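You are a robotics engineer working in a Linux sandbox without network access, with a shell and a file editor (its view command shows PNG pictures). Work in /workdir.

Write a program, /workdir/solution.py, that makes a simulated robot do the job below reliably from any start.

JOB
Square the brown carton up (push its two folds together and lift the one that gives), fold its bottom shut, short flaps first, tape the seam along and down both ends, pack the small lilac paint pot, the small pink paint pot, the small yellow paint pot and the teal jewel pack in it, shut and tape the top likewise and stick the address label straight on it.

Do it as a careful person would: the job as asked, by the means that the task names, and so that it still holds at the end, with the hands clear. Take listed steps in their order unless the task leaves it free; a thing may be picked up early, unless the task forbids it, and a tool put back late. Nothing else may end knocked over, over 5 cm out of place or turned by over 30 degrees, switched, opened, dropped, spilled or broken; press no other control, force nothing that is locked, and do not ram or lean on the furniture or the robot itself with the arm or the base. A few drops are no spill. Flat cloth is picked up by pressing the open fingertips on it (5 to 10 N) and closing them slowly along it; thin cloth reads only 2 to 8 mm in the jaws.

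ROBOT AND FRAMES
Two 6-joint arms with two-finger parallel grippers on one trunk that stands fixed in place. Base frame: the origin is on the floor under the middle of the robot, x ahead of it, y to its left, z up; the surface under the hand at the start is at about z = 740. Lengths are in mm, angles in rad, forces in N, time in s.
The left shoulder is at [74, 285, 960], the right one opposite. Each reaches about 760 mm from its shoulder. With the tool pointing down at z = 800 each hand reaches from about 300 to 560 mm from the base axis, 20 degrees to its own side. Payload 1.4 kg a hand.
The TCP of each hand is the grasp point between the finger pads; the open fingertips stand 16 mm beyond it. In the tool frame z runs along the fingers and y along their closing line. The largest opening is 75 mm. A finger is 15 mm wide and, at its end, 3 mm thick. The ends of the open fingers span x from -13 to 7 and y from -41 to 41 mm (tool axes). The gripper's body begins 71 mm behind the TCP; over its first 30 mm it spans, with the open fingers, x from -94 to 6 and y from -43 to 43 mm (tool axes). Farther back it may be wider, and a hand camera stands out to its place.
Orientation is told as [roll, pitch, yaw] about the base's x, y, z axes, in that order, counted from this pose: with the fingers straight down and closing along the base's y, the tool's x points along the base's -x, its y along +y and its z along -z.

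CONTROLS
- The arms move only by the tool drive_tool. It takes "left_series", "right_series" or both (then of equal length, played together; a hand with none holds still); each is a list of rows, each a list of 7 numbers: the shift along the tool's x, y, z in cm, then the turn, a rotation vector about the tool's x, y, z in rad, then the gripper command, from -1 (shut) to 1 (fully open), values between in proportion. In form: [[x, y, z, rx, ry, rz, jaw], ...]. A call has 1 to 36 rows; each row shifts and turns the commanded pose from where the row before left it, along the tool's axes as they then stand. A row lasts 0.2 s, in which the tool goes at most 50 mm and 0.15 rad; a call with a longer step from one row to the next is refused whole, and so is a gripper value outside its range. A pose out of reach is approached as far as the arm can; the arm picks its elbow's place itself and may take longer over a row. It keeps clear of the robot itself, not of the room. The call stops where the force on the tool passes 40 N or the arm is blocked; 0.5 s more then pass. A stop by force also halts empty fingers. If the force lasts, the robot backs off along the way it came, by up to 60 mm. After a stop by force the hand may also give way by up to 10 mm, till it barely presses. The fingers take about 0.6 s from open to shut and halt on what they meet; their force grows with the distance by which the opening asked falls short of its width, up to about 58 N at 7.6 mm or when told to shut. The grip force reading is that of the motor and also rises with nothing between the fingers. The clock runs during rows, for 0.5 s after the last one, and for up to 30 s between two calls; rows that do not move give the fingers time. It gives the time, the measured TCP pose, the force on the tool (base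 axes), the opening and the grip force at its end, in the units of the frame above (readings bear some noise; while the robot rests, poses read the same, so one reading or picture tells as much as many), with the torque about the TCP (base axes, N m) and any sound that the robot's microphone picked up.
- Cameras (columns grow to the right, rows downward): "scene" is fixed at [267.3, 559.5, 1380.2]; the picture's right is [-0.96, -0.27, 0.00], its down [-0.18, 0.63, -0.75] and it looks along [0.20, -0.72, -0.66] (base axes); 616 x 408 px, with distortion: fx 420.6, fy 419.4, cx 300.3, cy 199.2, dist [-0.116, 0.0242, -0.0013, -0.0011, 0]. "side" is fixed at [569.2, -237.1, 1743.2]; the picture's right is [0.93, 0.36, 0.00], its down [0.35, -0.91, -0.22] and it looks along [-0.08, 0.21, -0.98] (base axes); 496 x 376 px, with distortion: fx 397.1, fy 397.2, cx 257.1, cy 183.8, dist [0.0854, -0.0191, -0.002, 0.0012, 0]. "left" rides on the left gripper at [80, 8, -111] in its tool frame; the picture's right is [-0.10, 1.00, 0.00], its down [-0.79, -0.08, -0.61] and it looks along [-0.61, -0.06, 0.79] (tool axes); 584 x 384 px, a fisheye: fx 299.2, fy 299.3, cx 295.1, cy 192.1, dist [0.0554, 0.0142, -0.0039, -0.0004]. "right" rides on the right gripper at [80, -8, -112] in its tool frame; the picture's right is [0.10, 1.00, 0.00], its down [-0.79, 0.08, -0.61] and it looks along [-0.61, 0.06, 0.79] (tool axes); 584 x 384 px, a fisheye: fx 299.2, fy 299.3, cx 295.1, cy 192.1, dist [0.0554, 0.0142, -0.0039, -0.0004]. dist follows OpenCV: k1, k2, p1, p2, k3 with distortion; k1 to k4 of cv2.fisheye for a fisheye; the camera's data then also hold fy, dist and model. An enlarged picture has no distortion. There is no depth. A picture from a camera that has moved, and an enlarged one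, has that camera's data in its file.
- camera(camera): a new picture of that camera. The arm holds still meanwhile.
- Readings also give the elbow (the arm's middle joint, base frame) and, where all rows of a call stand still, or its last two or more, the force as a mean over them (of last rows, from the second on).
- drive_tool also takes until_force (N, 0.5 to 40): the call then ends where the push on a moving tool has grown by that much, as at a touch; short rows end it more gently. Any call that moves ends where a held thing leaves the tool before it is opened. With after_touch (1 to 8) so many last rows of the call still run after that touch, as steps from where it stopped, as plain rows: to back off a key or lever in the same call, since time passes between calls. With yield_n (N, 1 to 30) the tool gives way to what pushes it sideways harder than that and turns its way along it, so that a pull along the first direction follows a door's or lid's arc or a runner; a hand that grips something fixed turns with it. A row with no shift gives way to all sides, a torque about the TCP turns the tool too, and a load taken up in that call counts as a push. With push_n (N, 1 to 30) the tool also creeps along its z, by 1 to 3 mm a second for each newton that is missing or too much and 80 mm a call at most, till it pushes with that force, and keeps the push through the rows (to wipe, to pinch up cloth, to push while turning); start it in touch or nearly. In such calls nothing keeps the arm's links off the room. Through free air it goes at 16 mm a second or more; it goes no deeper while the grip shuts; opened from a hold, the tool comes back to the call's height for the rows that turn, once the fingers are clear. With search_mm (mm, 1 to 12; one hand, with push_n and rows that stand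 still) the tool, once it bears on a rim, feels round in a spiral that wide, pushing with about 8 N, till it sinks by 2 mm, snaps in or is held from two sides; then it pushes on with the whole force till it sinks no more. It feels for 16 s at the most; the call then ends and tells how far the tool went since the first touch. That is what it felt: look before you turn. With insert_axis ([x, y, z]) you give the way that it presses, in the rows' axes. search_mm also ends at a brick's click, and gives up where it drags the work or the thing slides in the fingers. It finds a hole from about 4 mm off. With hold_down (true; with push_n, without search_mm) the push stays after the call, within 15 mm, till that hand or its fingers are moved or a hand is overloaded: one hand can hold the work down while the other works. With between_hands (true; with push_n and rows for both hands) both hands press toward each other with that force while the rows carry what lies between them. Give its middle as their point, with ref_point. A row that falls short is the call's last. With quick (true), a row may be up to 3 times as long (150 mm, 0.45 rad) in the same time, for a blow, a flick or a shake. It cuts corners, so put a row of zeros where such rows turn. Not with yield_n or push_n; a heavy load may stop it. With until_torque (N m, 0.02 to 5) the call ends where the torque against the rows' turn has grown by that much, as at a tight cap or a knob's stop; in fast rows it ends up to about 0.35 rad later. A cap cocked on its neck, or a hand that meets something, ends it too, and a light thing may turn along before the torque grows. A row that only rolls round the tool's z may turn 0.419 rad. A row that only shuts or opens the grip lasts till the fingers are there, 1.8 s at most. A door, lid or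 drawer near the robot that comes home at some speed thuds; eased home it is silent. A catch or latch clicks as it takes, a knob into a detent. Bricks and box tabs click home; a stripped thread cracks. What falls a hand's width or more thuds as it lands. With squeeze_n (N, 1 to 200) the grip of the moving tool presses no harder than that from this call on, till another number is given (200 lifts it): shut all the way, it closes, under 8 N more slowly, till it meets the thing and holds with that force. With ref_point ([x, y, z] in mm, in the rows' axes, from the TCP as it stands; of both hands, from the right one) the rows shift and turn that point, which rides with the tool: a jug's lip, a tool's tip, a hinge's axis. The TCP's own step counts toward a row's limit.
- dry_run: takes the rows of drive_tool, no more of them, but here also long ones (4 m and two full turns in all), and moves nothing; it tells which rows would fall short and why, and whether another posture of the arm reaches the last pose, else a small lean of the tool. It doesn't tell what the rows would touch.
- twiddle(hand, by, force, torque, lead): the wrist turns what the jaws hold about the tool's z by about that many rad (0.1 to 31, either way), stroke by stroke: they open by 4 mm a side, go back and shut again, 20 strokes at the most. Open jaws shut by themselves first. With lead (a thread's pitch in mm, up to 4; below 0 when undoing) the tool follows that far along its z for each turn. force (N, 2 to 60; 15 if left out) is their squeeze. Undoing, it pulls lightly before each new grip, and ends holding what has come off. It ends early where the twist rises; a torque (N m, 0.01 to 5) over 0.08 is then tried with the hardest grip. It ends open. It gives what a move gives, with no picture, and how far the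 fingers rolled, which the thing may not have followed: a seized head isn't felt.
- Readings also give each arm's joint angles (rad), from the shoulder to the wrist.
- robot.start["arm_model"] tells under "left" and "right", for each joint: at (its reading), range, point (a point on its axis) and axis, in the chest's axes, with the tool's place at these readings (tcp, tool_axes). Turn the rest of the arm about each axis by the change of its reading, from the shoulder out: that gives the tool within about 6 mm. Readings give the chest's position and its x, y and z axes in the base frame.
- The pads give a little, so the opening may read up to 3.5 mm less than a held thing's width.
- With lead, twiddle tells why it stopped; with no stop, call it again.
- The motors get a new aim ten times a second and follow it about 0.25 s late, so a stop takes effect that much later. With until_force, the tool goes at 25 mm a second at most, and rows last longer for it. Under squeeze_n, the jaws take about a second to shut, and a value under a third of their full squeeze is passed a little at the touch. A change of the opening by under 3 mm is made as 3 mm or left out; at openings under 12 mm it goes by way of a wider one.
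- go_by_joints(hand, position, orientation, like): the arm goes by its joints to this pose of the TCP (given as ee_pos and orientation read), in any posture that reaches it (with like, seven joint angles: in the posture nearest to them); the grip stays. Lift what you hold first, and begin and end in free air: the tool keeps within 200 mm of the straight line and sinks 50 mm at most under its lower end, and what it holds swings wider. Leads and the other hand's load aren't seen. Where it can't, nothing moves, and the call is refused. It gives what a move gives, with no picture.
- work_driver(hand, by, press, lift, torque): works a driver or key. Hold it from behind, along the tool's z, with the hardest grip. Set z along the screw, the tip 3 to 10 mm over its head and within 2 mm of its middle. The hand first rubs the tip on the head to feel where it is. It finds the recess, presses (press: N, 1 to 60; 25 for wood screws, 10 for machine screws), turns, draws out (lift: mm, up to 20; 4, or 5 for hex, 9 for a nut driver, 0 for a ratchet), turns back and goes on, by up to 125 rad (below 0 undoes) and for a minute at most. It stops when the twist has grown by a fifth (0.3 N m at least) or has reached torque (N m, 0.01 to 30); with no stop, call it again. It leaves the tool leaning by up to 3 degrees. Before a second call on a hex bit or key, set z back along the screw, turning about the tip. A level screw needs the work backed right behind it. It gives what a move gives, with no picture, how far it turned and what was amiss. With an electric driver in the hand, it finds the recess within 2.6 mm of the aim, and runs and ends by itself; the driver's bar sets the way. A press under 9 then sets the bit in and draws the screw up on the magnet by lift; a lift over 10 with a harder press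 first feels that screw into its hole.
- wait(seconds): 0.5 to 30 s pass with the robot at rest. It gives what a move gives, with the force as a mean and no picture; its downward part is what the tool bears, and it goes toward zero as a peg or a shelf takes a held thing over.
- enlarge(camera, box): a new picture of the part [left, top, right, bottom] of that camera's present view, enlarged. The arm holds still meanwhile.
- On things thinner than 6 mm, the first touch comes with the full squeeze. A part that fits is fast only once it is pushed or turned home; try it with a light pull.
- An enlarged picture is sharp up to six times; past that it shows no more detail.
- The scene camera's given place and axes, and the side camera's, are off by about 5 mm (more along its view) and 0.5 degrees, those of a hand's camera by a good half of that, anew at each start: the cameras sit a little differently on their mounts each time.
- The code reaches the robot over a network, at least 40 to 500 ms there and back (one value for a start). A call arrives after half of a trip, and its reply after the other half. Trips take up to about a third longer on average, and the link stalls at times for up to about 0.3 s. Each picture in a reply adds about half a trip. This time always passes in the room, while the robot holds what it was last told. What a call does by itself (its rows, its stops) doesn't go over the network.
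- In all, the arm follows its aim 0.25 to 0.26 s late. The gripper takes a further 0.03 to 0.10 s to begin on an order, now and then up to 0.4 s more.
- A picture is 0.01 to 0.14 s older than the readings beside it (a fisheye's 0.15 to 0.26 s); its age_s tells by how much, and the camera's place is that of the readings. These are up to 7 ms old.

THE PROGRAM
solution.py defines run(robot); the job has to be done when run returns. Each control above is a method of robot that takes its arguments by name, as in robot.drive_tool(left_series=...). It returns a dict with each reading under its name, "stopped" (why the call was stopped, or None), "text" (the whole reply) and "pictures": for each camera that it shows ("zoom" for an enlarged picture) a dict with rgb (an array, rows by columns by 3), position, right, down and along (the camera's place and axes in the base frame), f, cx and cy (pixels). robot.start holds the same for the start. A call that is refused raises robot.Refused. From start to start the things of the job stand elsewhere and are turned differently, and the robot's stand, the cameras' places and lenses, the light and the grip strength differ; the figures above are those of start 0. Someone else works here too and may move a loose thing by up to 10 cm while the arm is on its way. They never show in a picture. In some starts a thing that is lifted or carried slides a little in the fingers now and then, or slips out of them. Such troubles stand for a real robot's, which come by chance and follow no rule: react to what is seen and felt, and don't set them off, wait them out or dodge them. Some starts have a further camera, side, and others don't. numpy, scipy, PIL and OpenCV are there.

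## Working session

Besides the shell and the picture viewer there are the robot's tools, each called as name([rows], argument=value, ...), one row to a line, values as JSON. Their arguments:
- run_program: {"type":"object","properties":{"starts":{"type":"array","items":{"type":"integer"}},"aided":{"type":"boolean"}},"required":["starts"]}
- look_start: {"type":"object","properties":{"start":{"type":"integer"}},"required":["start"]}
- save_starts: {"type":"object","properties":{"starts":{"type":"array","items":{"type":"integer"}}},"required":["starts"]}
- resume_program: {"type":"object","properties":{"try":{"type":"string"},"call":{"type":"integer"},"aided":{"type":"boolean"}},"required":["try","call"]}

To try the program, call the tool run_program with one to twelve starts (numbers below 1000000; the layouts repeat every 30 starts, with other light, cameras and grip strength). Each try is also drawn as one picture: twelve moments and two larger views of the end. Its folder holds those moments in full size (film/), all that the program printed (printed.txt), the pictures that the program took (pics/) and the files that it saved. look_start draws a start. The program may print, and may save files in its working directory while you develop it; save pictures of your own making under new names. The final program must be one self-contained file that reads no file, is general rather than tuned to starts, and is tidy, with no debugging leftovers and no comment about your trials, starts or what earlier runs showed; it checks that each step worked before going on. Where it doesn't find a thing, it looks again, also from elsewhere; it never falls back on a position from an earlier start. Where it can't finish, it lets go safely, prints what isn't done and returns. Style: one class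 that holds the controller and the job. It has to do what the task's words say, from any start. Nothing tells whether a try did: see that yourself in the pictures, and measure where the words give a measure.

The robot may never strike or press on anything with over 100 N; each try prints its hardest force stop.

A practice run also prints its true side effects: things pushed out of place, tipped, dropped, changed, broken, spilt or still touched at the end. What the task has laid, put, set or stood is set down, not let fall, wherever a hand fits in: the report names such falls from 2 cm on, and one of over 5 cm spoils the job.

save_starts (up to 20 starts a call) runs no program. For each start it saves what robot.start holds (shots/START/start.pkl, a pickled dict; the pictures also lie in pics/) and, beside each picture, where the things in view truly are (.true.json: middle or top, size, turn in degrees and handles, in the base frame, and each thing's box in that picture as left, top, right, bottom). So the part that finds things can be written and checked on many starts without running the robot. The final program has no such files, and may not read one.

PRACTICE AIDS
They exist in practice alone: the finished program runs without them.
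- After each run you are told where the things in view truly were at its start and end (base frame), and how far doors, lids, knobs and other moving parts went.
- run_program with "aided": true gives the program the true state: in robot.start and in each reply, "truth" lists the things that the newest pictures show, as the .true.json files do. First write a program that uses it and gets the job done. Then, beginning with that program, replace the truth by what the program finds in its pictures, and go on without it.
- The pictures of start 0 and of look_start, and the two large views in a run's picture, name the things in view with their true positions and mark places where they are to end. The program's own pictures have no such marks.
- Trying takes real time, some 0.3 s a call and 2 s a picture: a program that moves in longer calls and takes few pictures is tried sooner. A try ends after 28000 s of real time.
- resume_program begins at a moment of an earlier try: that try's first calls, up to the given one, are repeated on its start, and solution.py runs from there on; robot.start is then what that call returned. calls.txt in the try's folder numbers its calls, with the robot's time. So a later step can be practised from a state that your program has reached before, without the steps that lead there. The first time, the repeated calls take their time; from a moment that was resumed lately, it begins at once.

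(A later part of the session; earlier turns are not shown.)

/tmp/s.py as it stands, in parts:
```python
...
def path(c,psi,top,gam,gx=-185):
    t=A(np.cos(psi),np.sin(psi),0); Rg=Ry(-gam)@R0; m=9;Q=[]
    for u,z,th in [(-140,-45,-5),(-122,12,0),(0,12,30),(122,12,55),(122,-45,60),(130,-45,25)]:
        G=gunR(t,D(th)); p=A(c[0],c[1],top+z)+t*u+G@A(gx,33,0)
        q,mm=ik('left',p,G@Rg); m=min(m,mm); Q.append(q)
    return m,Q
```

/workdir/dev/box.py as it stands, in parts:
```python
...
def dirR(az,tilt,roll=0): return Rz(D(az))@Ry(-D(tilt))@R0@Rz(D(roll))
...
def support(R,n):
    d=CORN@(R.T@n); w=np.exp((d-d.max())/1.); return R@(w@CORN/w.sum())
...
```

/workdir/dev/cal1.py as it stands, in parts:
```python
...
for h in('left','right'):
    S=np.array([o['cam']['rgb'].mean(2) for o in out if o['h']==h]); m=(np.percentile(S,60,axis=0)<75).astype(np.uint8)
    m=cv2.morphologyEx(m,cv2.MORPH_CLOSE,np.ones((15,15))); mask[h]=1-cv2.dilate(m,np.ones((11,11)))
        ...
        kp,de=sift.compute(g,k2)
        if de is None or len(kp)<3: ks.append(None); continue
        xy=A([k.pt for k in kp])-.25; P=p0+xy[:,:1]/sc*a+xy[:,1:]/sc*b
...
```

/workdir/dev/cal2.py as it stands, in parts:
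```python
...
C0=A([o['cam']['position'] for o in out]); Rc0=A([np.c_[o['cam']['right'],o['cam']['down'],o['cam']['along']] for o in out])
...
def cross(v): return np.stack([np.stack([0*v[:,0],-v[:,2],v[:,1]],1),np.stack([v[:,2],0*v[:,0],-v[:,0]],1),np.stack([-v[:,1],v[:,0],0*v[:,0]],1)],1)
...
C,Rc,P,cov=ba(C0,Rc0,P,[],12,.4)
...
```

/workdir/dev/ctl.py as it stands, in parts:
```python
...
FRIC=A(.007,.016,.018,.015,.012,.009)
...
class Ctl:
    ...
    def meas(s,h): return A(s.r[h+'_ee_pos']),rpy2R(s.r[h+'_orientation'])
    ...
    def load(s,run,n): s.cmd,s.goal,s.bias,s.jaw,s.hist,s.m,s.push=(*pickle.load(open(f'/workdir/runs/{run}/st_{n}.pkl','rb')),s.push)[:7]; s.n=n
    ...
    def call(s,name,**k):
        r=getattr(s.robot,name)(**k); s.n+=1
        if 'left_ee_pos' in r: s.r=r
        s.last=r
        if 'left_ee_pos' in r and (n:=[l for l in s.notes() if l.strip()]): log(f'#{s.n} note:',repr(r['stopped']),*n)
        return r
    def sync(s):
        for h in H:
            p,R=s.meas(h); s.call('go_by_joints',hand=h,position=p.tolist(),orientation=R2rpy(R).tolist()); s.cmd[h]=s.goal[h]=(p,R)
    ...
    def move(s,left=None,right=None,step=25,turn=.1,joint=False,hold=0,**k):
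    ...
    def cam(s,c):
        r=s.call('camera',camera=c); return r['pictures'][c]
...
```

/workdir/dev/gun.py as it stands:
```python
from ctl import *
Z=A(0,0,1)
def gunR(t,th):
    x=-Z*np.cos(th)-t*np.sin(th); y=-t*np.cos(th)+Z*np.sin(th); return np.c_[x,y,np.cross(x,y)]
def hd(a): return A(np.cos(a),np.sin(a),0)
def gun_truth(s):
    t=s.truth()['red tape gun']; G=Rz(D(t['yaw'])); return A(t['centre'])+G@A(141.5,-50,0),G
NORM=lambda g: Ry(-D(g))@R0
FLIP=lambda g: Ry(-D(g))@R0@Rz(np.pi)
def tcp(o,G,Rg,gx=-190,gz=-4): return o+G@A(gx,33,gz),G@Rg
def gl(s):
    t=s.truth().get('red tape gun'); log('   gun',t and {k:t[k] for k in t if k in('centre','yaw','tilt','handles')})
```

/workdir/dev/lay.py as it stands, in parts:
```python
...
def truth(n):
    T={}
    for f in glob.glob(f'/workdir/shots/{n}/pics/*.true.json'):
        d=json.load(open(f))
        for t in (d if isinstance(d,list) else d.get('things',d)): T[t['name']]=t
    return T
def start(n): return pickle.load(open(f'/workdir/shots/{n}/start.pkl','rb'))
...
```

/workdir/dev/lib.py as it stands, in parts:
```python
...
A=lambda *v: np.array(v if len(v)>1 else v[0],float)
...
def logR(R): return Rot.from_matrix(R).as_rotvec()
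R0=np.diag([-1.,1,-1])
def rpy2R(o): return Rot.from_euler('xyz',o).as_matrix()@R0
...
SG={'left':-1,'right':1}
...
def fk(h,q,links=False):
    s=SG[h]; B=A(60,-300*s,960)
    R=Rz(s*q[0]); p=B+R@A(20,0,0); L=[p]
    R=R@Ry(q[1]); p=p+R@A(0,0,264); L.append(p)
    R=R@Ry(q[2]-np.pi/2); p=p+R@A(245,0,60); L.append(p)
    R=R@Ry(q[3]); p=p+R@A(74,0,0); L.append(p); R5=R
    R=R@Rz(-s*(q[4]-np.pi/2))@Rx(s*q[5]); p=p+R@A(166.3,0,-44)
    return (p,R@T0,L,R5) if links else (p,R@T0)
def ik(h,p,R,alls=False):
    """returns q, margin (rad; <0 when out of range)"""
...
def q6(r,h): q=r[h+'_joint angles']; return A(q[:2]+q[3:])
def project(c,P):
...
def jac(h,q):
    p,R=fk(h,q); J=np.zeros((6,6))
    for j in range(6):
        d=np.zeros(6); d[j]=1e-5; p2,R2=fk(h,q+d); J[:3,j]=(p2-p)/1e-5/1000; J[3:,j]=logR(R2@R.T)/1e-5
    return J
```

```bash
cd /workdir; (python3 dev/cal2.py 0 & python3 dev/cal2.py 33; wait); cat > dev/cal3.py <<'E'
from lib import *
import pickle,sys
def axes(h,q):
    p,R=fk(h,q); J=jac(h,q); return p,R,J
MASS=[(0,1,.5,1.47),(1,2,.5,.98),(2,3,.5,.47),(3,4,0,.4)]
def grav(h,q):
    def U(q):
        p,R,L,R5=fk(h,q,True); L=L+[p]
        return 9.81e-3*(sum(m*(L[a]*(1-f)+L[b]*f)[2] for a,b,f,m in MASS)+.75*(p+R@A(-40,0,-95))[2]+.1*(p+R@A(70,0,-120))[2])
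    return A([(U(q+d)-U(q-d))/2e-4 for d in np.eye(6)*1e-4])
def data(st,h):
    out,fixed,T,am=pickle.load(open(f'runs/038_start{st}/cal.pkl','rb')); C,Rc,P,cov=pickle.load(open(f'v/ba{st}.pkl','rb')); rows=[]
    for i,o in enumerate(out):
        if o['h']!=h: continue
        c=o['cam']; C0=A(c['position']); R0c=np.c_[c['right'],c['down'],c['along']]
        q=ik(h,*o['pose'])[0]; p,R,J=axes(h,q); J=J.copy(); J[:3]=J[:3]*1000+np.cross(J[3:].T,C0-p).T
        e=np.r_[C[i]-C0,logR(Rc[i]@R0c.T)]; M=np.zeros((6,6)); M[:3,:3]=R; M[3:,3:]=R
        G=np.eye(6); G[:3,3:]=np.cross(np.eye(3),C0-A(400,0,800)).T
        rows.append(dict(i=i,q=q,e=e,J=J,M=M,G=G,g=grav(h,q),b=o['bias'],dq=o['q']-q,cov=cov[6*i:6*i+6,6*i:6*i+6],p=p,C=C0,R=R))
    return rows
from ctl import FRIC
F={'off':lambda r:r['J'],'mount':lambda r:r['M'],'grav':lambda r:(r['J']*r['g'])[:,1:],'sg':lambda r:(r['J']*np.tanh(r['g']/.05))[:,3:],
   'back':lambda r:r['J']*np.clip(r['b']/FRIC,-1,1),'lin':lambda r:r['J']*r['q'],'sin':lambda r:np.c_[r['J']*np.sin(r['q']),r['J']*np.cos(r['q'])],'base':lambda r:r['G'],'sin2':lambda r:np.c_[r['J']*np.sin(2*r['q']),r['J']*np.cos(2*r['q'])]}
def fit(rows,names):
    W=[np.linalg.cholesky(np.linalg.inv(r['cov']+np.diag(A(.5,.5,.5,.002,.002,.002)**2))).T for r in rows]
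    X=[np.concatenate([F[n](r) for n in names],1) for r in rows]
    Xa=np.vstack([w@x for w,x in zip(W,X)]); y=np.concatenate([w@r['e'] for w,r in zip(W,rows)])
    b=np.linalg.solve(Xa.T@Xa+np.eye(Xa.shape[1])*1e-2,Xa.T@y); res=A([r['e']-x@b for r,x in zip(rows,X)])
    tip=A([e[:3]+np.cross(e[3:],r['p']-r['C']) for e,r in zip(res,rows)])
    return b,res,tip,np.sqrt(np.mean((y-Xa@b)**2))
if __name__=='__main__':
  for st in(24,0,33):
    for h in('left','right'):
        rows=data(st,h); print(st,h,'dq',np.abs([r['dq'] for r in rows]).max(0).round(3).tolist())
        for names in(['mount'],['off','mount'],['off','mount','grav'],['off','mount','sg'],['off','mount','back'],['off','mount','lin'],['off','mount','grav','back'],['off','mount','grav','sg','back'],['off','mount','grav','back','lin'],['off','mount','grav','back','sin']):
            b,res,tip,chi=fit(rows,names); print('   ',names,'chi %.2f'%chi,'tip rms',np.sqrt((tip**2).mean(0)),'rot',np.degrees(np.sqrt((res[:,3:]**2).mean(0))).round(2).tolist())
E
python3 dev/cal3.py
```

```text
median px 0.3 anchors 0 
median px 0.3 anchors 43 0.1
median px 0.3 anchors 50 0.1
table z [752.2 765.8 815.5]
median px 0.33 anchors 0 
median px 0.33 anchors 38 0.11
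median px 0.33 anchors 38 0.11
table z [748.7 765.5 792.8]
24 left dq [0.002, 0.003, 0.003, 0.004, 0.003, 0.002]
    ['mount'] chi 7.86 tip rms [4.5 4.3 4.9] rot [1.28, 2.27, 0.96]
    ['off', 'mount'] chi 4.32 tip rms [2.8 2.8 3.4] rot [0.72, 0.89, 0.75]
    ['off', 'mount', 'grav'] chi 3.74 tip rms [2.3 2.5 2.9] rot [0.59, 0.8, 0.72]
    ['off', 'mount', 'sg'] chi 4.28 tip rms [2.8 2.8 3.3] rot [0.68, 0.89, 0.75]
    ['off', 'mount', 'back'] chi 2.48 tip rms [1.9 2.5 2.6] rot [0.33, 0.52, 0.35]
    ['off', 'mount', 'lin'] chi 3.67 tip rms [2.4 2.6 2.8] rot [0.62, 0.75, 0.67]
    ['off', 'mount', 'grav', 'back'] chi 2.27 tip rms [1.7 2.4 2.5] rot [0.33, 0.47, 0.34]
    ['off', 'mount', 'grav', 'sg', 'back'] chi 2.25 tip rms [1.6 2.4 2.4] rot [0.32, 0.47, 0.34]
    ['off', 'mount', 'grav', 'back', 'lin'] chi 2.20 tip rms [1.7 2.3 2.4] rot [0.32, 0.47, 0.33]
    ['off', 'mount', 'grav', 'back', 'sin'] chi 1.98 tip rms [1.5 2.2 2.5] rot [0.29, 0.43, 0.3]
24 right dq [0.002, 0.002, 0.004, 0.004, 0.002, 0.003]
    ['mount'] chi 6.42 tip rms [3.2 3.5 4.6] rot [1.19, 1.04, 1.01]
    ['off', 'mount'] chi 4.61 tip rms [3.  2.3 2.8] rot [0.85, 0.74, 0.75]
    ['off', 'mount', 'grav'] chi 4.22 tip rms [2.8 2.4 2.3] rot [0.77, 0.68, 0.7]
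    ['off', 'mount', 'sg'] chi 4.31 tip rms [2.7 2.2 2.7] rot [0.74, 0.75, 0.7]
    ['off', 'mount', 'back'] chi 2.78 tip rms [1.7 1.6 2.1] rot [0.48, 0.39, 0.48]
    ['off', 'mount', 'lin'] chi 4.42 tip rms [2.9 2.4 2.5] rot [0.79, 0.69, 0.74]
    ['off', 'mount', 'grav', 'back'] chi 2.47 tip rms [1.6 1.5 1.7] rot [0.42, 0.32, 0.46]
    ['off', 'mount', 'grav', 'sg', 'back'] chi 2.35 tip rms [1.5 1.3 1.8] rot [0.38, 0.33, 0.43]
    ['off', 'mount', 'grav', 'back', 'lin'] chi 2.43 tip rms [1.4 1.5 1.7] rot [0.42, 0.31, 0.46]
    ['off', 'mount', 'grav', 'back', 'sin'] chi 2.36 tip rms [1.4 1.5 1.6] rot [0.4, 0.31, 0.43]
0 left dq [0.002, 0.002, 0.002, 0.002, 0.002, 0.002]
    ['mount'] chi 7.84 tip rms [4.4 3.8 3.5] rot [1.27, 1.78, 1.12]
    ['off', 'mount'] chi 6.83 tip rms [4.1 2.9 3.6] rot [1.17, 1.29, 1.21]
    ['off', 'mount', 'grav'] chi 5.98 tip rms [4.  2.7 3.5] rot [0.96, 1.12, 1.15]
    ['off', 'mount', 'sg'] chi 6.54 tip rms [4.  2.9 3.5] rot [1.09, 1.24, 1.19]
    ['off', 'mount', 'back'] chi 3.55 tip rms [2.9 1.8 2.5] rot [0.55, 0.77, 0.5]
    ['off', 'mount', 'lin'] chi 5.89 tip rms [3.9 2.8 2.8] rot [0.96, 1.06, 1.06]
    ['off', 'mount', 'grav', 'back'] chi 3.30 tip rms [2.8 1.6 2.6] rot [0.53, 0.7, 0.5]
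    ['off', 'mount', 'grav', 'sg', 'back'] chi 3.28 tip rms [2.8 1.7 2.6] rot [0.54, 0.69, 0.49]
    ['off', 'mount', 'grav', 'back', 'lin'] chi 3.22 tip rms [2.8 1.9 2.4] rot [0.51, 0.71, 0.45]
    ['off', 'mount', 'grav', 'back', 'sin'] chi 3.07 tip rms [2.9 1.8 2.8] rot [0.52, 0.68, 0.42]
0 right dq [0.002, 0.003, 0.003, 0.004, 0.003, 0.002]
    ['mount'] chi 6.68 tip rms [3.  5.3 4.4] rot [1.33, 1.16, 0.96]
    ['off', 'mount'] chi 4.88 tip rms [3.2 2.7 2.7] rot [0.94, 0.79, 0.8]
    ['off', 'mount', 'grav'] chi 4.35 tip rms [3.  3.  2.3] rot [0.8, 0.78, 0.69]
    ['off', 'mount', 'sg'] chi 4.56 tip rms [3.  2.5 2.5] rot [0.77, 0.83, 0.7]
    ['off', 'mount', 'back'] chi 2.81 tip rms [2.5 1.8 2.1] rot [0.48, 0.45, 0.49]
    ['off', 'mount', 'lin'] chi 4.53 tip rms [2.9 3.  2.5] rot [0.83, 0.76, 0.77]
    ['off', 'mount', 'grav', 'back'] chi 2.47 tip rms [2.5 2.1 1.8] rot [0.44, 0.44, 0.47]
    ['off', 'mount', 'grav', 'sg', 'back'] chi 2.35 tip rms [2.4 2.  1.8] rot [0.38, 0.4, 0.45]
    ['off', 'mount', 'grav', 'back', 'lin'] chi 2.43 tip rms [2.3 2.1 1.8] rot [0.41, 0.43, 0.47]
    ['off', 'mount', 'grav', 'back', 'sin'] chi 2.36 tip rms [2.2 2.  1.8] rot [0.41, 0.42, 0.45]
33 left dq [0.002, 0.002, 0.004, 0.003, 0.002, 0.002]
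    ['mount'] chi 9.55 tip rms [5.  5.3 6.2] rot [1.58, 2.83, 1.12]
    ['off', 'mount'] chi 6.18 tip rms [3.7 3.8 3.8] rot [1.04, 1.29, 1.0]
    ['off', 'mount', 'grav'] chi 5.47 tip rms [3.2 3.5 3.3] rot [0.85, 1.14, 0.95]
    ['off', 'mount', 'sg'] chi 6.11 tip rms [3.8 3.8 3.9] rot [0.98, 1.27, 1.0]
    ['off', 'mount', 'back'] chi 3.31 tip rms [2.7 3.  2.7] rot [0.46, 0.7, 0.42]
    ['off', 'mount', 'lin'] chi 5.34 tip rms [3.3 3.5 3.1] rot [0.89, 1.03, 0.91]
    ['off', 'mount', 'grav', 'back'] chi 3.09 tip rms [2.5 2.9 2.7] rot [0.45, 0.63, 0.41]
    ['off', 'mount', 'grav', 'sg', 'back'] chi 3.02 tip rms [2.3 2.9 2.7] rot [0.45, 0.61, 0.4]
    ['off', 'mount', 'grav', 'back', 'lin'] chi 2.99 tip rms [2.6 2.7 2.7] rot [0.44, 0.65, 0.4]
    ['off', 'mount', 'grav', 'back', 'sin'] chi 2.83 tip rms [2.4 2.7 2.6] rot [0.42, 0.62, 0.38]
33 right dq [0.002, 0.002, 0.004, 0.004, 0.003, 0.002]
    ['mount'] chi 6.67 tip rms [3.5 3.7 4. ] rot [1.23, 1.83, 0.82]
    ['off', 'mount'] chi 3.65 tip rms [2.5 2.1 2.8] rot [0.73, 0.63, 0.58]
    ['off', 'mount', 'grav'] chi 3.24 tip rms [2.1 2.2 2. ] rot [0.64, 0.55, 0.52]
    ['off', 'mount', 'sg'] chi 3.42 tip rms [2.4 2.2 2.7] rot [0.63, 0.64, 0.52]
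    ['off', 'mount', 'back'] chi 2.25 tip rms [1.6 1.8 2.4] rot [0.41, 0.45, 0.32]
    ['off', 'mount', 'lin'] chi 3.34 tip rms [2.1 2.1 2.1] rot [0.66, 0.56, 0.56]
    ['off', 'mount', 'grav', 'back'] chi 1.89 tip rms [1.3 1.7 1.9] rot [0.32, 0.34, 0.31]
    ['off', 'mount', 'grav', 'sg', 'back'] chi 1.84 tip rms [1.3 1.8 1.9] rot [0.28, 0.36, 0.3]
    ['off', 'mount', 'grav', 'back', 'lin'] chi 1.86 tip rms [1.2 1.6 1.8] rot [0.32, 0.34, 0.31]
    ['off', 'mount', 'grav', 'back', 'sin'] chi 1.83 tip rms [1.2 1.6 1.8] rot [0.32, 0.33, 0.3]
```

```bash
cd /workdir; cat > dev/cal4.py <<'E'
from cal3 import *
np.set_printoptions(precision=2)
for st in(24,0,33):
    for h in('left','right'):
        rows=data(st,h); b,res,tip,chi=fit(rows,['off','mount','grav','back'])
        print(st,h,'off',np.degrees(b[:6]),'mount',b[6:9],np.degrees(b[9:12]),'\n     grav',np.degrees(b[12:17]),'back',np.degrees(b[17:]))
rows=data(0,'left'); b,res,tip,chi=fit(rows,['off','mount','grav','back']); qp=rows[0]['q']
np.set_printoptions(precision=1)
for r in rows:
    e=np.linalg.solve(r['J'],r['e']-r['M']@b[6:12])-b[:6]
    print(np.degrees(e),'dq',np.round(np.degrees(r['q']-qp)).astype(int),'g',np.round(r['g'][1:],2).tolist()); qp=r['q']
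E
python3 dev/cal4.py
```

```text
24 left off [-0.09  0.72  0.16  2.73  1.32  1.89] mount [-5.86  0.74  9.09] [-0.1  -0.52 -0.72] 
     grav [-0.03  0.29 -0.4  -0.04  0.72] back [-0.09 -0.02  0.15 -0.6  -0.56 -0.6 ]
24 right off [-0.61 -0.77  0.35 -0.69 -1.86  1.04] mount [ 1.52 -3.58 -3.6 ] [-0.06 -0.02 -3.95] 
     grav [-0.08 -0.02 -0.83  0.2  -2.94] back [ 0.02 -0.    0.07 -0.63 -0.73 -0.43]
0 left off [  0.36   0.75   0.8    0.67   1.15 -13.6 ] mount [  5.66 -27.31  -6.62] [ -0.88  -0.12 -11.48] 
     grav [-0.01  0.3  -0.38 -0.04 -3.66] back [ 0.08  0.16  0.29 -0.79 -0.79 -0.93]
0 right off [-1.08 -1.28  0.31  0.36 -2.05  0.22] mount [0.62 3.61 2.75] [-0.11  0.06  1.53] 
     grav [-0.1   0.02 -0.83 -0.95 -4.44] back [ 0.    0.13  0.18 -0.62 -0.69 -0.61]
33 left off [-0.02  0.6   0.66  2.58  0.81 -8.82] mount [  0.38 -11.5    6.38] [-0.11 -0.23 -8.11] 
     grav [-0.03  0.3  -0.84  0.03  0.11] back [ 0.03  0.19  0.29 -0.75 -0.77 -0.89]
33 right off [ 0.85 -1.69  0.65 -2.6   1.3  -0.61] mount [ 0.02  8.29 -5.79] [ 0.06 -0.05  2.32] 
     grav [-0.12 -0.08 -0.43  0.02 -2.68] back [ 0.01  0.02  0.11 -0.48 -0.58 -0.39]
[-0.  -0.8 -1.   0.3  0.5 -0.1] dq [0 0 0 0 0 0] g [-6.76, -6.0, -0.53, -0.18, 0.04]
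[ 0.1 -0.2 -1.5  0.5 -0.3 -1. ] dq [ 21   8  -8 -13   6  20] g [-8.36, -6.33, -0.87, -0.15, 0.04]
[ 0.1 -1.  -0.4 -1.   0.7 -0.6] dq [-15   6  -7   6 -10  23] g [-9.17, -6.18, -0.71, -0.27, 0.08]
[ 0.3 -0.4 -1.1  0.9  1.4  1.4] dq [-10  -2  19 -22 -21 -19] g [-8.74, -6.03, -0.74, -0.36, 0.1]
[ 0.1 -1.3 -0.4 -4.3  0.8  2.4] dq [-10   6 -14  25  -7 -14] g [-9.42, -5.77, -0.34, -0.43, 0.11]
[-0.5 -0.6 -1.1  1.1 -2.1 -0.8] dq [ 10 -35  43 -17  33  10] g [-4.31, -5.94, -0.66, -0.2, 0.05]
[-0.4 -0.9 -1.5  1.4 -1.1  0.8] dq [ 10  12 -16 -20  23 -21] g [-6.83, -6.62, -1.25, 0.03, -0.03]
[ 0.1  0.1 -1.5 -1.3 -0.  -0.2] dq [32 -9  3 28  3  6] g [-5.02, -6.19, -0.74, 0.06, -0.02]
[-0.   0.4 -1.4 -1.  -1.4 -0.8] dq [16 10 -6  6 14 10] g [-6.25, -5.87, -0.47, 0.17, -0.04]
[-0.1  0.3 -1.7  0.3  0.4 -1.2] dq [ 3  6 -7 -9 -1 16] g [-7.47, -6.16, -0.74, 0.11, -0.01]
[ 0.6  0.4 -1.8  1.2  1.7  1. ] dq [ -9 -24  26 -14 -10  -9] g [-3.99, -6.43, -1.03, 0.04, 0.0]
[-0.1  0.2 -1.5 -0.1 -0.7  1.1] dq [  7   1   7  -4  15 -14] g [-3.88, -6.13, -0.91, 0.18, -0.05]
[-0.2  0.7 -2.2 -0.7 -0.7  0.9] dq [ 19  12 -20  36  29  -2] g [-5.16, -5.51, -0.13, 0.45, -0.11]
[ 0.  -0.4 -1.3 -0.2  1.  -0.7] dq [-42  30 -40   1 -39  36] g [-10.06, -5.9, -0.43, 0.06, -0.0]
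[ 0.4 -0.9 -0.3 -1.   1.5 -1. ] dq [ -6   5 -21   0 -23  28] g [-10.98, -6.14, -0.88, -0.17, 0.08]
[ 0.1 -0.1 -0.6  0.3 -1.  -1.8] dq [ 20 -13  38 -23  24  27] g [-9.33, -6.3, -0.9, -0.0, 0.07]
[ 0.1 -0.  -0.9 -1.4 -1.2 -1.5] dq [24  2 -1  1 43 19] g [-9.56, -6.17, -0.8, 0.35, 0.09]
[ 0.2 -0.5 -0.8 -1.7  0.8  1.4] dq [-19  25 -42  42  -8 -37] g [-12.06, -5.52, -0.08, 0.34, -0.03]
[ 0.3 -0.4 -1.1  0.5  0.9  1.9] dq [-35 -88  88 -32 -32 -68] g [-0.54, -6.29, -0.85, 0.14, -0.04]
[-0.2 -1.2 -0.6  1.4  0.5 -2.2] dq [  9  17  18 -55 -13  52] g [-2.51, -6.07, -1.32, -0.04, 0.09]
[ 0.5 -0.7 -1.1  1.3  2.2  1.1] dq [ -6  37 -17 -25 -27 -18] g [-6.93, -4.85, -1.32, -0.14, 0.09]
[-0.3 -0.8 -1.1  2.9 -1.9 -1.7] dq [  8  -5  27 -32  22  15] g [-4.52, -3.21, -1.53, -0.04, 0.1]
[ 0.4 -0.3  0.  -4.1  0.6 -1.4] dq [ 23 -23 -18  73  22  57] g [-3.59, -5.79, -1.09, 0.05, 0.1]
[ 0.4 -1.3 -0.6 -1.  -0.2  1. ] dq [ -2 -13  -7  24  17 -48] g [-2.12, -6.24, -0.87, 0.2, 0.03]
[ 0.4 -0.5 -1.1 -1.3  1.9  2.4] dq [-73  10 -22  30 -81 -93] g [-3.09, -5.85, -0.38, -0.32, 0.05]
[ 0.1 -1.6  0.1  0.   1.   2. ] dq [  9  40 -11 -11  -9 -30] g [-8.13, -4.75, 0.07, -0.38, 0.04]
[ 0.6 -0.  -1.9  0.8  0.2  1.3] dq [ 30 -13   2 -23  44 -27] g [-7.63, -6.17, -0.93, 0.04, -0.08]
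[ 0.8 -0.6 -1.8  3.9  2.5  1.5] dq [-10   6  16 -27  -9 -11] g [-7.74, -5.35, -1.07, -0.03, -0.09]
[ 0.2  0.2 -2.1 -1.  -1.1 -1.1] dq [ 18  -4 -28  29  38  35] g [-8.26, -6.42, -0.99, 0.24, -0.1]
[-0.3 -0.3 -2.4  3.4 -1.  -0.7] dq [ 21   8  32 -38  26  18] g [-7.56, -4.56, -0.82, 0.38, -0.12]
```

```bash
cd /workdir
cat > solution.py <<'E'
import sys; sys.path.insert(0,'/workdir/dev')
from box import *
def run(robot):
    s=Ctl(robot); s.sync(); s.verbose=False; out=[]
    park={'left':(A(200,400,1030),R0),'right':(A(200,-380,1030),R0)}
    s.move(**park,joint=True,step=45,turn=.14)
    def shot(h,tag): 
        c=s.cam(h); out.append(dict(h=h,cam=c,pose=s.meas(h),q=q6(s.r,h),bias=s.bias[h],tag=tag,push=s.push[h],F=s.F(h),goal=s.goal[h]))
    for h in H:
        sg=-SG[h]; q0=ik(h,A(430,sg*120,930),dirR(-sg*25,30))[0]
        s.move(**{h:(*fk(h,q0),75)},joint=True,step=45,turn=.14)
        for j in ((0,1,2,3,4,5) if h=='left' else (3,4)):
            for d in(1,-1):
                q=q0.copy(); q[j]-=d*(.15 if j<3 else .3)
                s.move(**{h:[fk(h,q),fk(h,q0)]},joint=True,step=45,turn=.14,hold=1); shot(h,f'j{j} {d} now')
                if j>=3: s.call('wait',seconds=1.5); shot(h,f'j{j} {d} later')
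        R=dirR(-sg*25,45); P=A(440,sg*40,752); n=A(0,0,-1); p=P-support(R,n); e=R[:,1]
        s.move(**{h:(p+A(0,0,30),R)},joint=True,hold=2); shot(h,'free')
        for f in(n*6,n*12,n*20,n*20+e*7,n*20-e*7,n*10):
            s.move(**{h:(p,R,75,f)},hold=3); shot(h,'load')
        s.move(**{h:[(p,R,75,n*0),(p+A(0,0,150),R)]})
        s.move(**{h:park[h]},joint=True,step=45,turn=.14)
    pickle.dump(out,open('cal2.pkl','wb'))
E
python3 dev/mock.py | tail -3
```

```text
!! unreachable left [ 200.  400. 1030.] [-0.5, -0.22, 1.82, 1.54, 1.57, -0.5] -0.0
!! unreachable right [ 200. -380. 1030.] [-0.41, -0.25, 1.84, 1.55, 1.57, -0.41] -0.01
 sim time 85
```

run_program(starts=[24,0])

```text
start 24: the program ran to its end; ended at 104 s after 89 calls; force stops 0; side effects: none; picture: runs/039_start24/film.png
truly, at the start (base frame, mm): brown carton middle [411.0, 33.0, 742.0], turned -72.0 degrees; small lilac paint pot middle [312.0, -321.0, 759.0], turned 157.0 degrees; brown carton inside top [368.0, 19.0, 818.0], turned -72.0 degrees; small pink paint pot middle [469.0, -315.0, 759.0], turned -79.0 degrees; small yellow paint pot middle [297.0, -185.0, 759.0], turned -104.0 degrees; teal jewel pack middle [377.0, -411.0, 753.0], turned 26.0 degrees; address label middle [601.0, -312.0, 815.0], turned -96.0 degrees; brown carton left bottom flap middle [319.0, 39.0, 748.0], turned to 0.0 degrees (shut 90.0, open 0.0); brown carton front bottom flap middle [326.0, 5.0, 742.0], turned to 0.0 degrees (shut 90.0, open 0.0); brown carton left wall middle [400.0, 66.0, 748.0], turned to 2.0 degrees (shut 90.0, open 0.0); brown carton back bottom flap middle [374.0, -138.0, 751.0], turned to 0.0 degrees (shut 90.0, open 0.0); brown carton right bottom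 flap middle [388.0, -170.0, 744.0], turned to -0.0 degrees (shut 90.0, open 0.0); brown carton back wall middle [458.0, -110.0, 751.0], turned to 178.0 degrees (shut 90.0, open 0.0); brown carton left top flap middle [480.0, 93.0, 748.0], turned to 0.0 degrees (shut 90.0, open 0.0); brown carton front top flap middle [495.0, 61.0, 742.0], turned to 0.0 degrees (shut 90.0, open 0.0); label feeder middle [627.0, -314.0, 777.0], turned -96.0 degrees
truly, at the end (base frame, mm): brown carton middle [430.0, 32.0, 742.0], turned -72.0 degrees; small lilac paint pot middle [312.0, -321.0, 759.0], turned 157.0 degrees; brown carton inside top [387.0, 18.0, 818.0], turned -72.0 degrees; small pink paint pot middle [469.0, -315.0, 759.0], turned -79.0 degrees; small yellow paint pot middle [297.0, -185.0, 759.0], turned -104.0 degrees; teal jewel pack middle [377.0, -411.0, 753.0], turned 26.0 degrees; address label middle [601.0, -312.0, 815.0], turned -96.0 degrees; brown carton right bottom flap middle [406.0, -170.0, 744.0], turned to -0.0 degrees (shut 90.0, open 0.0); brown carton back bottom flap middle [391.0, -138.0, 751.0], turned to 0.0 degrees (shut 90.0, open 0.0); red tape gun middle [492.0, 321.0, 769.0], turned 6.0 degrees
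truly, parts that move: brown carton left bottom flap turns from 90 (shut) to 0 (open) degrees: 0 at the start, 0 to 0 on the way, 0 at the end; brown carton front bottom flap turns from 90 (shut) to 0 (open) degrees: 0 at the start, 0 to 0 on the way, 0 at the end; brown carton left wall turns from 90 (shut) to 0 (open) degrees: 2 at the start, 2 to 2 on the way, 2 at the end; brown carton back bottom flap turns from 90 (shut) to 0 (open) degrees: 0 at the start, 0 to 0 on the way, 0 at the end; brown carton right bottom flap turns from 90 (shut) to 0 (open) degrees: -0 at the start, -0 to -0 on the way, -0 at the end; brown carton back wall turns from 90 (shut) to 0 (open) degrees: 178 at the start, 178 to 178 on the way, 178 at the end; brown carton left top flap turns from 90 (shut) to 0 (open) degrees: 0 at the start, 0 to 0.1 on the way, 0.1 at the end; brown carton front top flap turns from 90 (shut) to 0 (open) degrees: 0 at the start, 0 to 0 on the way, 0 at the end

start 0: the program ran to its end; ended at 102 s after 89 calls; force stops 0; side effects: none; picture: runs/039_start0/film.png
truly, at the start (base frame, mm): brown carton middle [452.0, 99.0, 742.0], turned -92.0 degrees; small lilac paint pot middle [462.0, -262.0, 759.0], turned 104.0 degrees; brown carton inside top [407.0, 101.0, 818.0], turned -92.0 degrees; small pink paint pot middle [363.0, -410.0, 759.0], turned 37.0 degrees; small yellow paint pot middle [531.0, -185.0, 759.0], turned -12.0 degrees; teal jewel pack middle [364.0, -325.0, 753.0], turned -93.0 degrees; address label middle [574.0, -289.0, 815.0], turned -91.0 degrees; brown carton back bottom flap middle [358.0, -47.0, 751.0], turned to 0.0 degrees (shut 90.0, open 0.0); brown carton front bottom flap middle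 [363.0, 102.0, 742.0], turned to 0.0 degrees (shut 90.0, open 0.0); brown carton right bottom flap middle [361.0, -83.0, 744.0], turned to -0.0 degrees (shut 90.0, open 0.0); brown carton left bottom flap middle [368.0, 137.0, 748.0], turned to 0.0 degrees (shut 90.0, open 0.0); brown carton back wall middle [447.0, -50.0, 751.0], turned to 178.0 degrees (shut 90.0, open 0.0); brown carton left wall middle [453.0, 135.0, 748.0], turned to 2.0 degrees (shut 90.0, open 0.0); brown carton back top flap middle [536.0, -53.0, 751.0], turned to 0.0 degrees (shut 90.0, open 0.0); brown carton front top flap middle [541.0, 96.0, 742.0], turned to 0.0 degrees (shut 90.0, open 0.0); brown carton left top flap middle [538.0, 132.0, 748.0], turned to 0.0 degrees (shut 90.0, open 0.0)
truly, at the end (base frame, mm): brown carton middle [470.0, 97.0, 742.0], turned -92.0 degrees; small lilac paint pot middle [462.0, -262.0, 759.0], turned 104.0 degrees; brown carton inside top [425.0, 99.0, 818.0], turned -92.0 degrees; small pink paint pot middle [363.0, -410.0, 759.0], turned 37.0 degrees; small yellow paint pot middle [531.0, -189.0, 759.0], turned -13.0 degrees; teal jewel pack middle [364.0, -325.0, 753.0], turned -93.0 degrees; address label middle [574.0, -289.0, 815.0], turned -91.0 degrees; red tape gun middle [473.0, 321.0, 769.0], turned 7.0 degrees; brown carton left bottom flap middle [386.0, 135.0, 748.0], turned to 0.0 degrees (shut 90.0, open 0.0); brown carton right bottom flap middle [380.0, -85.0, 744.0], turned to 0.0 degrees (shut 90.0, open 0.0)
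truly, parts that move: brown carton back bottom flap turns from 90 (shut) to 0 (open) degrees: 0 at the start, 0 to 0 on the way, 0 at the end; brown carton front bottom flap turns from 90 (shut) to 0 (open) degrees: 0 at the start, 0 to 0 on the way, 0 at the end; brown carton right bottom flap turns from 90 (shut) to 0 (open) degrees: -0 at the start, -0 to -0 on the way, 0 at the end; brown carton left bottom flap turns from 90 (shut) to 0 (open) degrees: 0 at the start, 0 to 0 on the way, 0 at the end; brown carton back wall turns from 90 (shut) to 0 (open) degrees: 178 at the start, 178 to 178 on the way, 178 at the end; brown carton left wall turns from 90 (shut) to 0 (open) degrees: 2 at the start, 2 to 2 on the way, 2 at the end; brown carton back top flap turns from 90 (shut) to 0 (open) degrees: 0 at the start, 0 to 0 on the way, -0 at the end; brown carton front top flap turns from 90 (shut) to 0 (open) degrees: 0 at the start, 0 to 0 on the way, 0 at the end
```

```bash
cd /workdir; for st in 24 0; do python3 - $st <<'E'
import pickle,sys,os
st=sys.argv[1]
out,fixed,T,am=pickle.load(open(f'runs/038_start{st}/cal.pkl','rb')); o2=pickle.load(open(f'runs/039_start{st}/cal2.pkl','rb'))
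os.makedirs(f'runs/038_start{st}x',exist_ok=True); pickle.dump((out+o2,fixed,T,am),open(f'runs/038_start{st}x/cal.pkl','wb'))
E
done
sed -i "s/if de is None or len(kp)<3:/if de is None or len(kp)<3 or (pi and 'tag' in o):/; s/for o in out if o\['h'\]==h\])/for o in out if o['h']==h and 'tag' not in o])/" dev/cal1.py
(python3 dev/cal1.py 24x >/dev/null; python3 dev/cal2.py 24x) & (python3 dev/cal1.py 0x >/dev/null; python3 dev/cal2.py 0x); wait
cat > dev/cal5.py <<'E'
from cal3 import *
for st in('24x','0x'):
  out=pickle.load(open(f'runs/038_start{st}/cal.pkl','rb'))[0]
  for h in('left','right'):
    rows=data(st,h); b,res,tip,chi=fit([r for r in rows if r['i']<60],['off','mount','grav','back']); print(st,h,'back',np.degrees(b[17:]))
    for r in rows:
        o=out[r['i']]
        if 'tag' not in o: continue
        e=r['e']-np.c_[r['J'],r['M'],F['grav'](r)]@b[:17]; tip=e[:3]+np.cross(e[3:],r['p']-r['C']); w=np.linalg.solve(r['J'][3:,3:],e[3:])
        print('  ',o['tag'],'wrist',np.degrees(w),'tip',tip,*(('tau',jac(h,r['q']).T@o['push'],'z',round(r['p'][2],1),'F',o['F']) if o['tag']=='load' else ()))
E
python3 dev/cal5.py
```

```text
median px 0.32 anchors 0 
median px 0.32 anchors 56 0.14
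median px 0.32 anchors 59 0.13
table z [751.  765.2 813.7]
median px 0.35 anchors 0 
median px 0.35 anchors 92 0.11
median px 0.36 anchors 93 0.12
table z [752.4 765.8 815.6]
24x left back [-0.1 -0.   0.2 -0.6 -0.6 -0.6]
   j0 1 now wrist [-0.  -0.1 -0.1] tip [1.1 0.5 2.5]
   j0 -1 now wrist [ 0.   0.  -0.1] tip [-0.2 -1.8  3.1]
   j1 1 now wrist [ 0.1  0.  -0.1] tip [-0.2 -1.5  3.3]
   j1 -1 now wrist [ 0.  -0.1 -0.2] tip [-0.3 -2.   1.8]
   j2 1 now wrist [ 0.2  0.1 -0.1] tip [-0.5 -2.6  3.6]
   j2 -1 now wrist [ 0.1 -0.  -0.2] tip [-0.4 -1.6  2.4]
   j3 1 now wrist [-0.3 -0.1 -0.1] tip [ 1.7 -0.   1.8]
   j3 1 later wrist [ 0. -0. -0.] tip [ 0.5 -0.4  1.9]
   j3 -1 now wrist [ 1.  -0.1 -0.2] tip [-2.9 -0.1  0.7]
   j3 -1 later wrist [-0.1 -0.1 -0.2] tip [ 0.1 -0.9  0.9]
   j4 1 now wrist [ 0.1 -0.7 -0.1] tip [-1.5 -3.7  2.3]
   j4 1 later wrist [ 0.  -0.2 -0.2] tip [-0.3 -1.9  1.7]
   j4 -1 now wrist [ 0.1  0.8 -0. ] tip [1.1 1.4 2.3]
   j4 -1 later wrist [ 0.2  0.  -0.2] tip [1.1 0.5 2.8]
   j5 1 now wrist [ 0.  0. -1.] tip [0.8 0.6 1.5]
   j5 1 later wrist [-0.2  0.2  0. ] tip [-0.3 -0.9  0.7]
   j5 -1 now wrist [-0.  -0.   0.5] tip [ 0.5 -0.7  1.5]
   j5 -1 later wrist [ 0.  -0.  -0.2] tip [ 0.7 -0.9  1.8]
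   free wrist [-0.4 -0.2 -0.1] tip [2.9 0.6 5.8]
   load wrist [-1.4  0.2  0. ] tip [ 6.4 -1.4  7. ] tau [ 0.   2.6  1.7  0.8 -0.1 -0. ] z 771.3 F [-2.4  3.2 13.3]
   load wrist [-1.7  0.3 -0. ] tip [ 7.5 -0.9 10. ] tau [ 0.   5.2  3.4  1.6 -0.1 -0. ] z 768.8 F [-2.3  4.2 18.5]
   load wrist [-3.1  0.5 -0.1] tip [13.5 -3.6 18.2] tau [-0.   8.5  5.4  2.6 -0.2 -0. ] z 760.8 F [-2.2  3.9 24.3]
   load wrist [-3.4 -0.1 -0.4] tip [11.6 -8.5 19.3] tau [-3.1  8.7  6.   2.9  0.9 -0.3] z 759.9 F [-4.4 -1.  24.3]
   load wrist [-2.5  1.  -0.1] tip [12.   1.6 15.7] tau [ 3.1  8.2  4.9  2.4 -1.3  0.3] z 763.4 F [-0.7  8.2 24.4]
   load wrist [-1.5  0.2 -0.1] tip [ 7.  -0.4  9.4] tau [ 0.   4.3  2.8  1.4 -0.1 -0. ] z 769.2 F [-3.2  4.2 18.4]
24x right back [ 0.  -0.   0.1 -0.6 -0.7 -0.4]
   j3 1 now wrist [-0.8 -0.   0.1] tip [3.2 1.3 1.6]
   j3 1 later wrist [-0.1 -0.1  0.1] tip [ 0.2 -0.7  0.5]
   j3 -1 now wrist [ 0.3 -0.1  0.1] tip [-1.1 -0.6  0.8]
   j3 -1 later wrist [ 0.  -0.2  0. ] tip [ 0.  -0.5  0.7]
   j4 1 now wrist [-0.  -0.9  0.1] tip [-0.9  1.6  0.2]
   j4 1 later wrist [-0.  -0.   0.1] tip [-0.  -0.5  0.5]
   j4 -1 now wrist [0.  1.2 0.1] tip [ 1.5 -3.3  0.6]
   j4 -1 later wrist [0.  0.2 0.1] tip [-0.1 -1.1  1. ]
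   free wrist [ 0.4 -0.2 -0.2] tip [ 2.9 -1.   1. ]
   load wrist [-0.7  0.2  0.1] tip [5.1 0.3 1.4] tau [ 0.   2.6  1.7  0.8 -0.1 -0. ] z 769.3 F [-3.  -3.2 13.2]
   load wrist [-0.9  0.3 -0. ] tip [ 6.5 -0.2  3. ] tau [ 0.   5.1  3.3  1.6 -0.1 -0. ] z 767.8 F [-4.1 -4.2 19.4]
   load wrist [-2.1  0.4  0.1] tip [11.7  2.4 10.3] tau [ 0.   8.4  5.4  2.6 -0.2 -0. ] z 760.9 F [-2.2 -2.9 24. ]
   load wrist [-1.7  1.1  0.1] tip [12.3 -0.7  9.4] tau [ 3.1  8.2  4.8  2.3 -1.4  0.3] z 762.4 F [-0.1 -7.8 24.2]
   load wrist [-2.5 -0.2 -0.1] tip [10.5  7.4 11.9] tau [-3.   8.7  6.   2.9  0.9 -0.3] z 759.2 F [-4.9  1.  24.6]
   load wrist [-0.6  0.2  0.1] tip [5.6 0.  3.6] tau [ 0.   4.3  2.8  1.4 -0.1 -0. ] z 768.2 F [-4.5 -3.1 18.7]
0x left back [ 0.1  0.2  0.3 -0.8 -0.8 -0.9]
   j0 1 now wrist [-0.2  0.1 -0. ] tip [-0.2  0.9  1.6]
   j0 -1 now wrist [-0.3  0.2  0.1] tip [-1.2  0.   1.2]
   j1 1 now wrist [-0.2  0.3  0.1] tip [-1.2 -0.5  1.3]
   j1 -1 now wrist [-0.1  0.3  0.2] tip [-1.1 -0.2 -0.6]
   j2 1 now wrist [-0.4  0.2  0.1] tip [0.3 0.1 0.9]
   j2 -1 now wrist [-0.1  0.1  0. ] tip [-0.4  1.1  0.5]
   j3 1 now wrist [-1.  -0.1 -0.1] tip [ 2.8 -0.6  1.6]
   j3 1 later wrist [-0.2  0.  -0.1] tip [-0.3  0.5  0.3]
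   j3 -1 now wrist [0.8 0.3 0. ] tip [-5.2  0.8 -1.2]
   j3 -1 later wrist [-0.2  0.  -0.1] tip [-0.2  0.8  0.4]
   j4 1 now wrist [-0.1 -1.1 -0. ] tip [-1.3 -2.1  0.7]
   j4 1 later wrist [-0.2  0.   0. ] tip [-0.7  0.1  0.3]
   j4 -1 now wrist [-0.2  1.5  0.1] tip [0.5 3.6 0.7]
   j4 -1 later wrist [-0.2  0.3  0.1] tip [-0.7  1.   0.2]
   j5 1 now wrist [-0.2  0.2 -1.3] tip [0.2 1.3 0.3]
   j5 1 later wrist [-0.1  0.2 -0.1] tip [-0.   0.5  0.7]
   j5 -1 now wrist [-0.2  0.2  1.5] tip [-0.7 -0.2 -0.2]
   j5 -1 later wrist [-0.2  0.1  0.1] tip [0.  1.1 0.5]
   free wrist [-0.4  0.1 -0.2] tip [4.7 1.5 3.3]
   load wrist [-1.2  0.1 -0.1] tip [8.6 0.3 7.1] tau [ 0.   2.6  1.7  0.8 -0.1 -0. ] z 768.9 F [-2.8  2.5 12.7]
   load wrist [-1.3  0.2  0.2] tip [ 7.6 -0.8  9.8] tau [ 0.   5.1  3.3  1.6 -0.2 -0. ] z 766.8 F [-3.4  3.8 19. ]
   load wrist [-3.   0.4  0.2] tip [14.9 -4.1 14.8] tau [ 0.   8.4  5.4  2.6 -0.2 -0. ] z 759.3 F [-3.4  4.6 24.2]
   load wrist [-3.4 -0.4  0.1] tip [13.  -9.3 16.2] tau [-3.   8.7  5.9  2.8  0.9 -0.3] z 757.8 F [-5.5 -0.1 24.3]
   load wrist [-2.6  0.9  0.3] tip [14.6  0.1 13.3] tau [ 3.1  8.2  4.8  2.3 -1.3  0.3] z 760.7 F [-0.6  8.7 24.4]
   load wrist [-1.5  0.1  0.2] tip [10.1 -0.3  7.7] tau [ 0.   4.3  2.8  1.3 -0.1 -0. ] z 766.7 F [-4.3  3.7 17.6]
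0x right back [ 0.   0.1  0.2 -0.6 -0.7 -0.6]
   j3 1 now wrist [-0.7  0.1  0.2] tip [2.4 4.5 2.2]
   j3 1 later wrist [0.  0.1 0.1] tip [0.4 2.9 0.6]
   j3 -1 now wrist [1.  0.1 0.2] tip [-3.1  1.5 -0.7]
   j3 -1 later wrist [0.1 0.1 0.1] tip [0.4 2.7 0.2]
   j4 1 now wrist [ 0.1 -0.9  0.2] tip [-0.9  4.6  0.6]
   j4 1 later wrist [0.1 0.1 0.2] tip [0.1 3.5 0.3]
   j4 -1 now wrist [0.1 1.1 0.1] tip [0.8 1.1 0.6]
   j4 -1 later wrist [0.1 0.3 0.1] tip [0.1 2.6 0.3]
   free wrist [ 0.1 -0.3 -0.2] tip [-0.  -2.1 -0.3]
   load wrist [-0.6  0.2 -0.1] tip [ 3.  -1.   2.5] tau [ 0.   2.6  1.7  0.8 -0.1  0. ] z 769.6 F [-4.  -3.  14.4]
   load wrist [-0.9  0.3 -0.1] tip [ 4.2 -1.2  3.7] tau [ 0.   5.1  3.3  1.6 -0.2  0. ] z 768.1 F [-3.8 -3.5 19.6]
   load wrist [-2.3  0.6 -0.1] tip [10.4  1.3 10.9] tau [ 0.   8.4  5.4  2.6 -0.3  0. ] z 760.8 F [-4.4 -3.8 26. ]
   load wrist [-2.   1.1 -0.1] tip [10.7 -1.9 10.2] tau [ 3.   8.1  4.8  2.3 -1.4  0.3] z 761.3 F [-0.9 -8.1 26. ]
   load wrist [-2.7 -0.1 -0.3] tip [ 8.7  6.3 12.4] tau [-3.   8.6  5.9  2.8  0.9 -0.3] z 759.4 F [-5.4  2.  25.5]
   load wrist [-0.7  0.3 -0.1] tip [ 3.5 -1.5  3.9] tau [ 0.   4.3  2.8  1.3 -0.1  0. ] z 768.5 F [-5.  -4.1 19.6]
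```

```bash
cd /workdir
cat > dev/t.py <<'E'
from lay import *
ims=[]
for n in range(0,12):
    st=start(n)
    for h in('left','right'):
        c=st['pictures'][h]; p=A(st[h+'_ee_pos']); R=rpy2R(st[h+'_orientation'])
        y,z=np.meshgrid(np.arange(-60,60,.5),np.arange(30,-30,-.5)); P=p+np.c_[np.full(y.size,7),y.ravel(),z.ravel()]@R.T
        uv=project(c,P).astype(np.float32).reshape(*y.shape,2); im=cv2.remap(c['rgb'],uv[...,0],uv[...,1],cv2.INTER_CUBIC)
        for yy in(-37.5,37.5): cv2.drawMarker(im,(int((yy+60)*2),28),(255,0,0),cv2.MARKER_CROSS,7)
        ims.append(im)
    if n<3: print(R.T@(A(c['position'])-p),(R.T@A(c['along'])).round(3).tolist(),c['f'])
cv2.imwrite('v/a.png',np.vstack([np.hstack(ims[i:i+4]) for i in range(0,24,4)])[:,:,::-1])
print([truth(n)['teal jewel pack']['foot_top_z'][0] for n in range(30) if 'teal jewel pack' in truth(n)])
E
cd dev; cd ..; PYTHONPATH=dev python3 dev/t.py
```

```text
Traceback (most recent call last):
  File "/workdir/dev/t.py", line 1, in <module>
    from lay import *
  File "/workdir/dev/lay.py", line 1, in <module>
    from lib import *
  File "/workdir/dev/lib.py", line 1, in <module>
    import numpy as np, cv2, math, json, os
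ModuleNotFoundError: No module named 'cv2'
```

View /workdir/v/a.png

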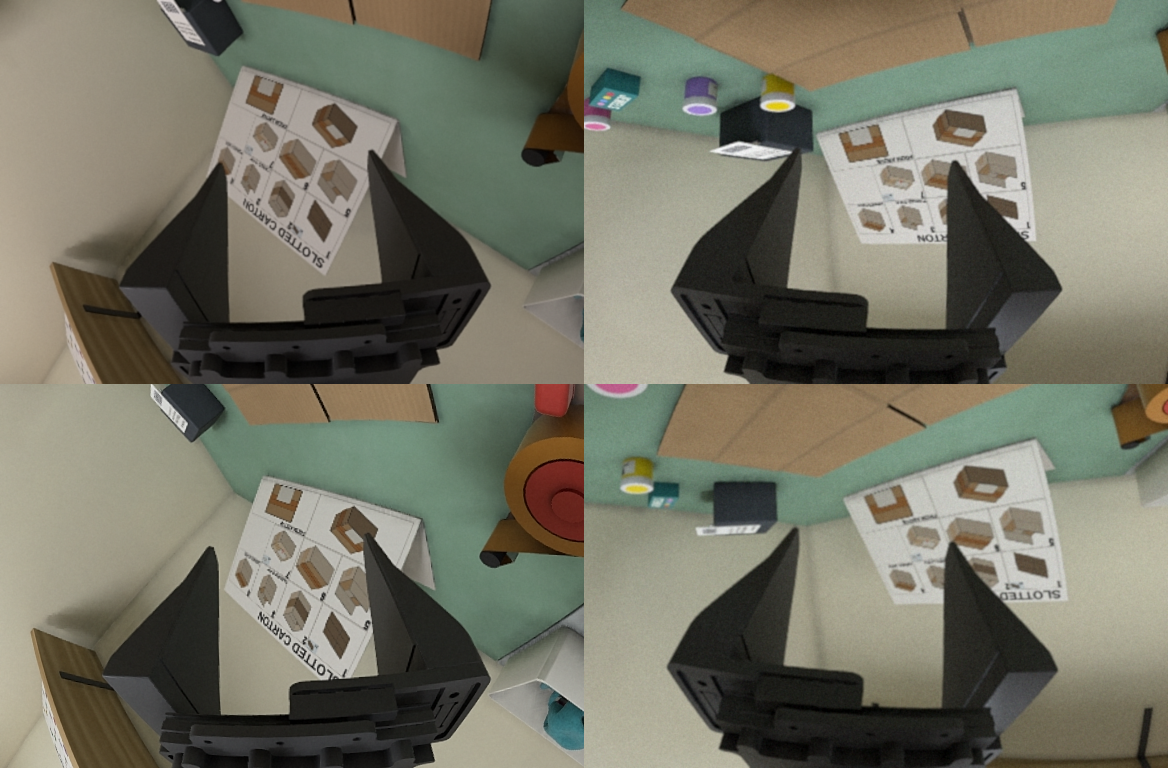

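```bash
cd /workdir; python3 dev/t.py
```

```text
[  80.    -7.4 -111.4] [-0.61, 0.058, 0.79] 299.2
[  79.8   -7.9 -111.3] [-0.608, 0.061, 0.792] 299.2
[  80.    -8.1 -111.3] [-0.61, 0.059, 0.79] 299.2
[740.0, 740.0, 740.0, 740.0, 740.0, 740.0, 740.0, 740.0, 740.0, 740.0, 740.0, 740.0, 740.0, 740.0, 740.0, 740.0, 740.0, 740.0, 740.0, 740.0, 740.0, 740.0, 740.0, 740.0, 740.0, 740.0, 740.0, 740.0, 740.0, 740.0]
```

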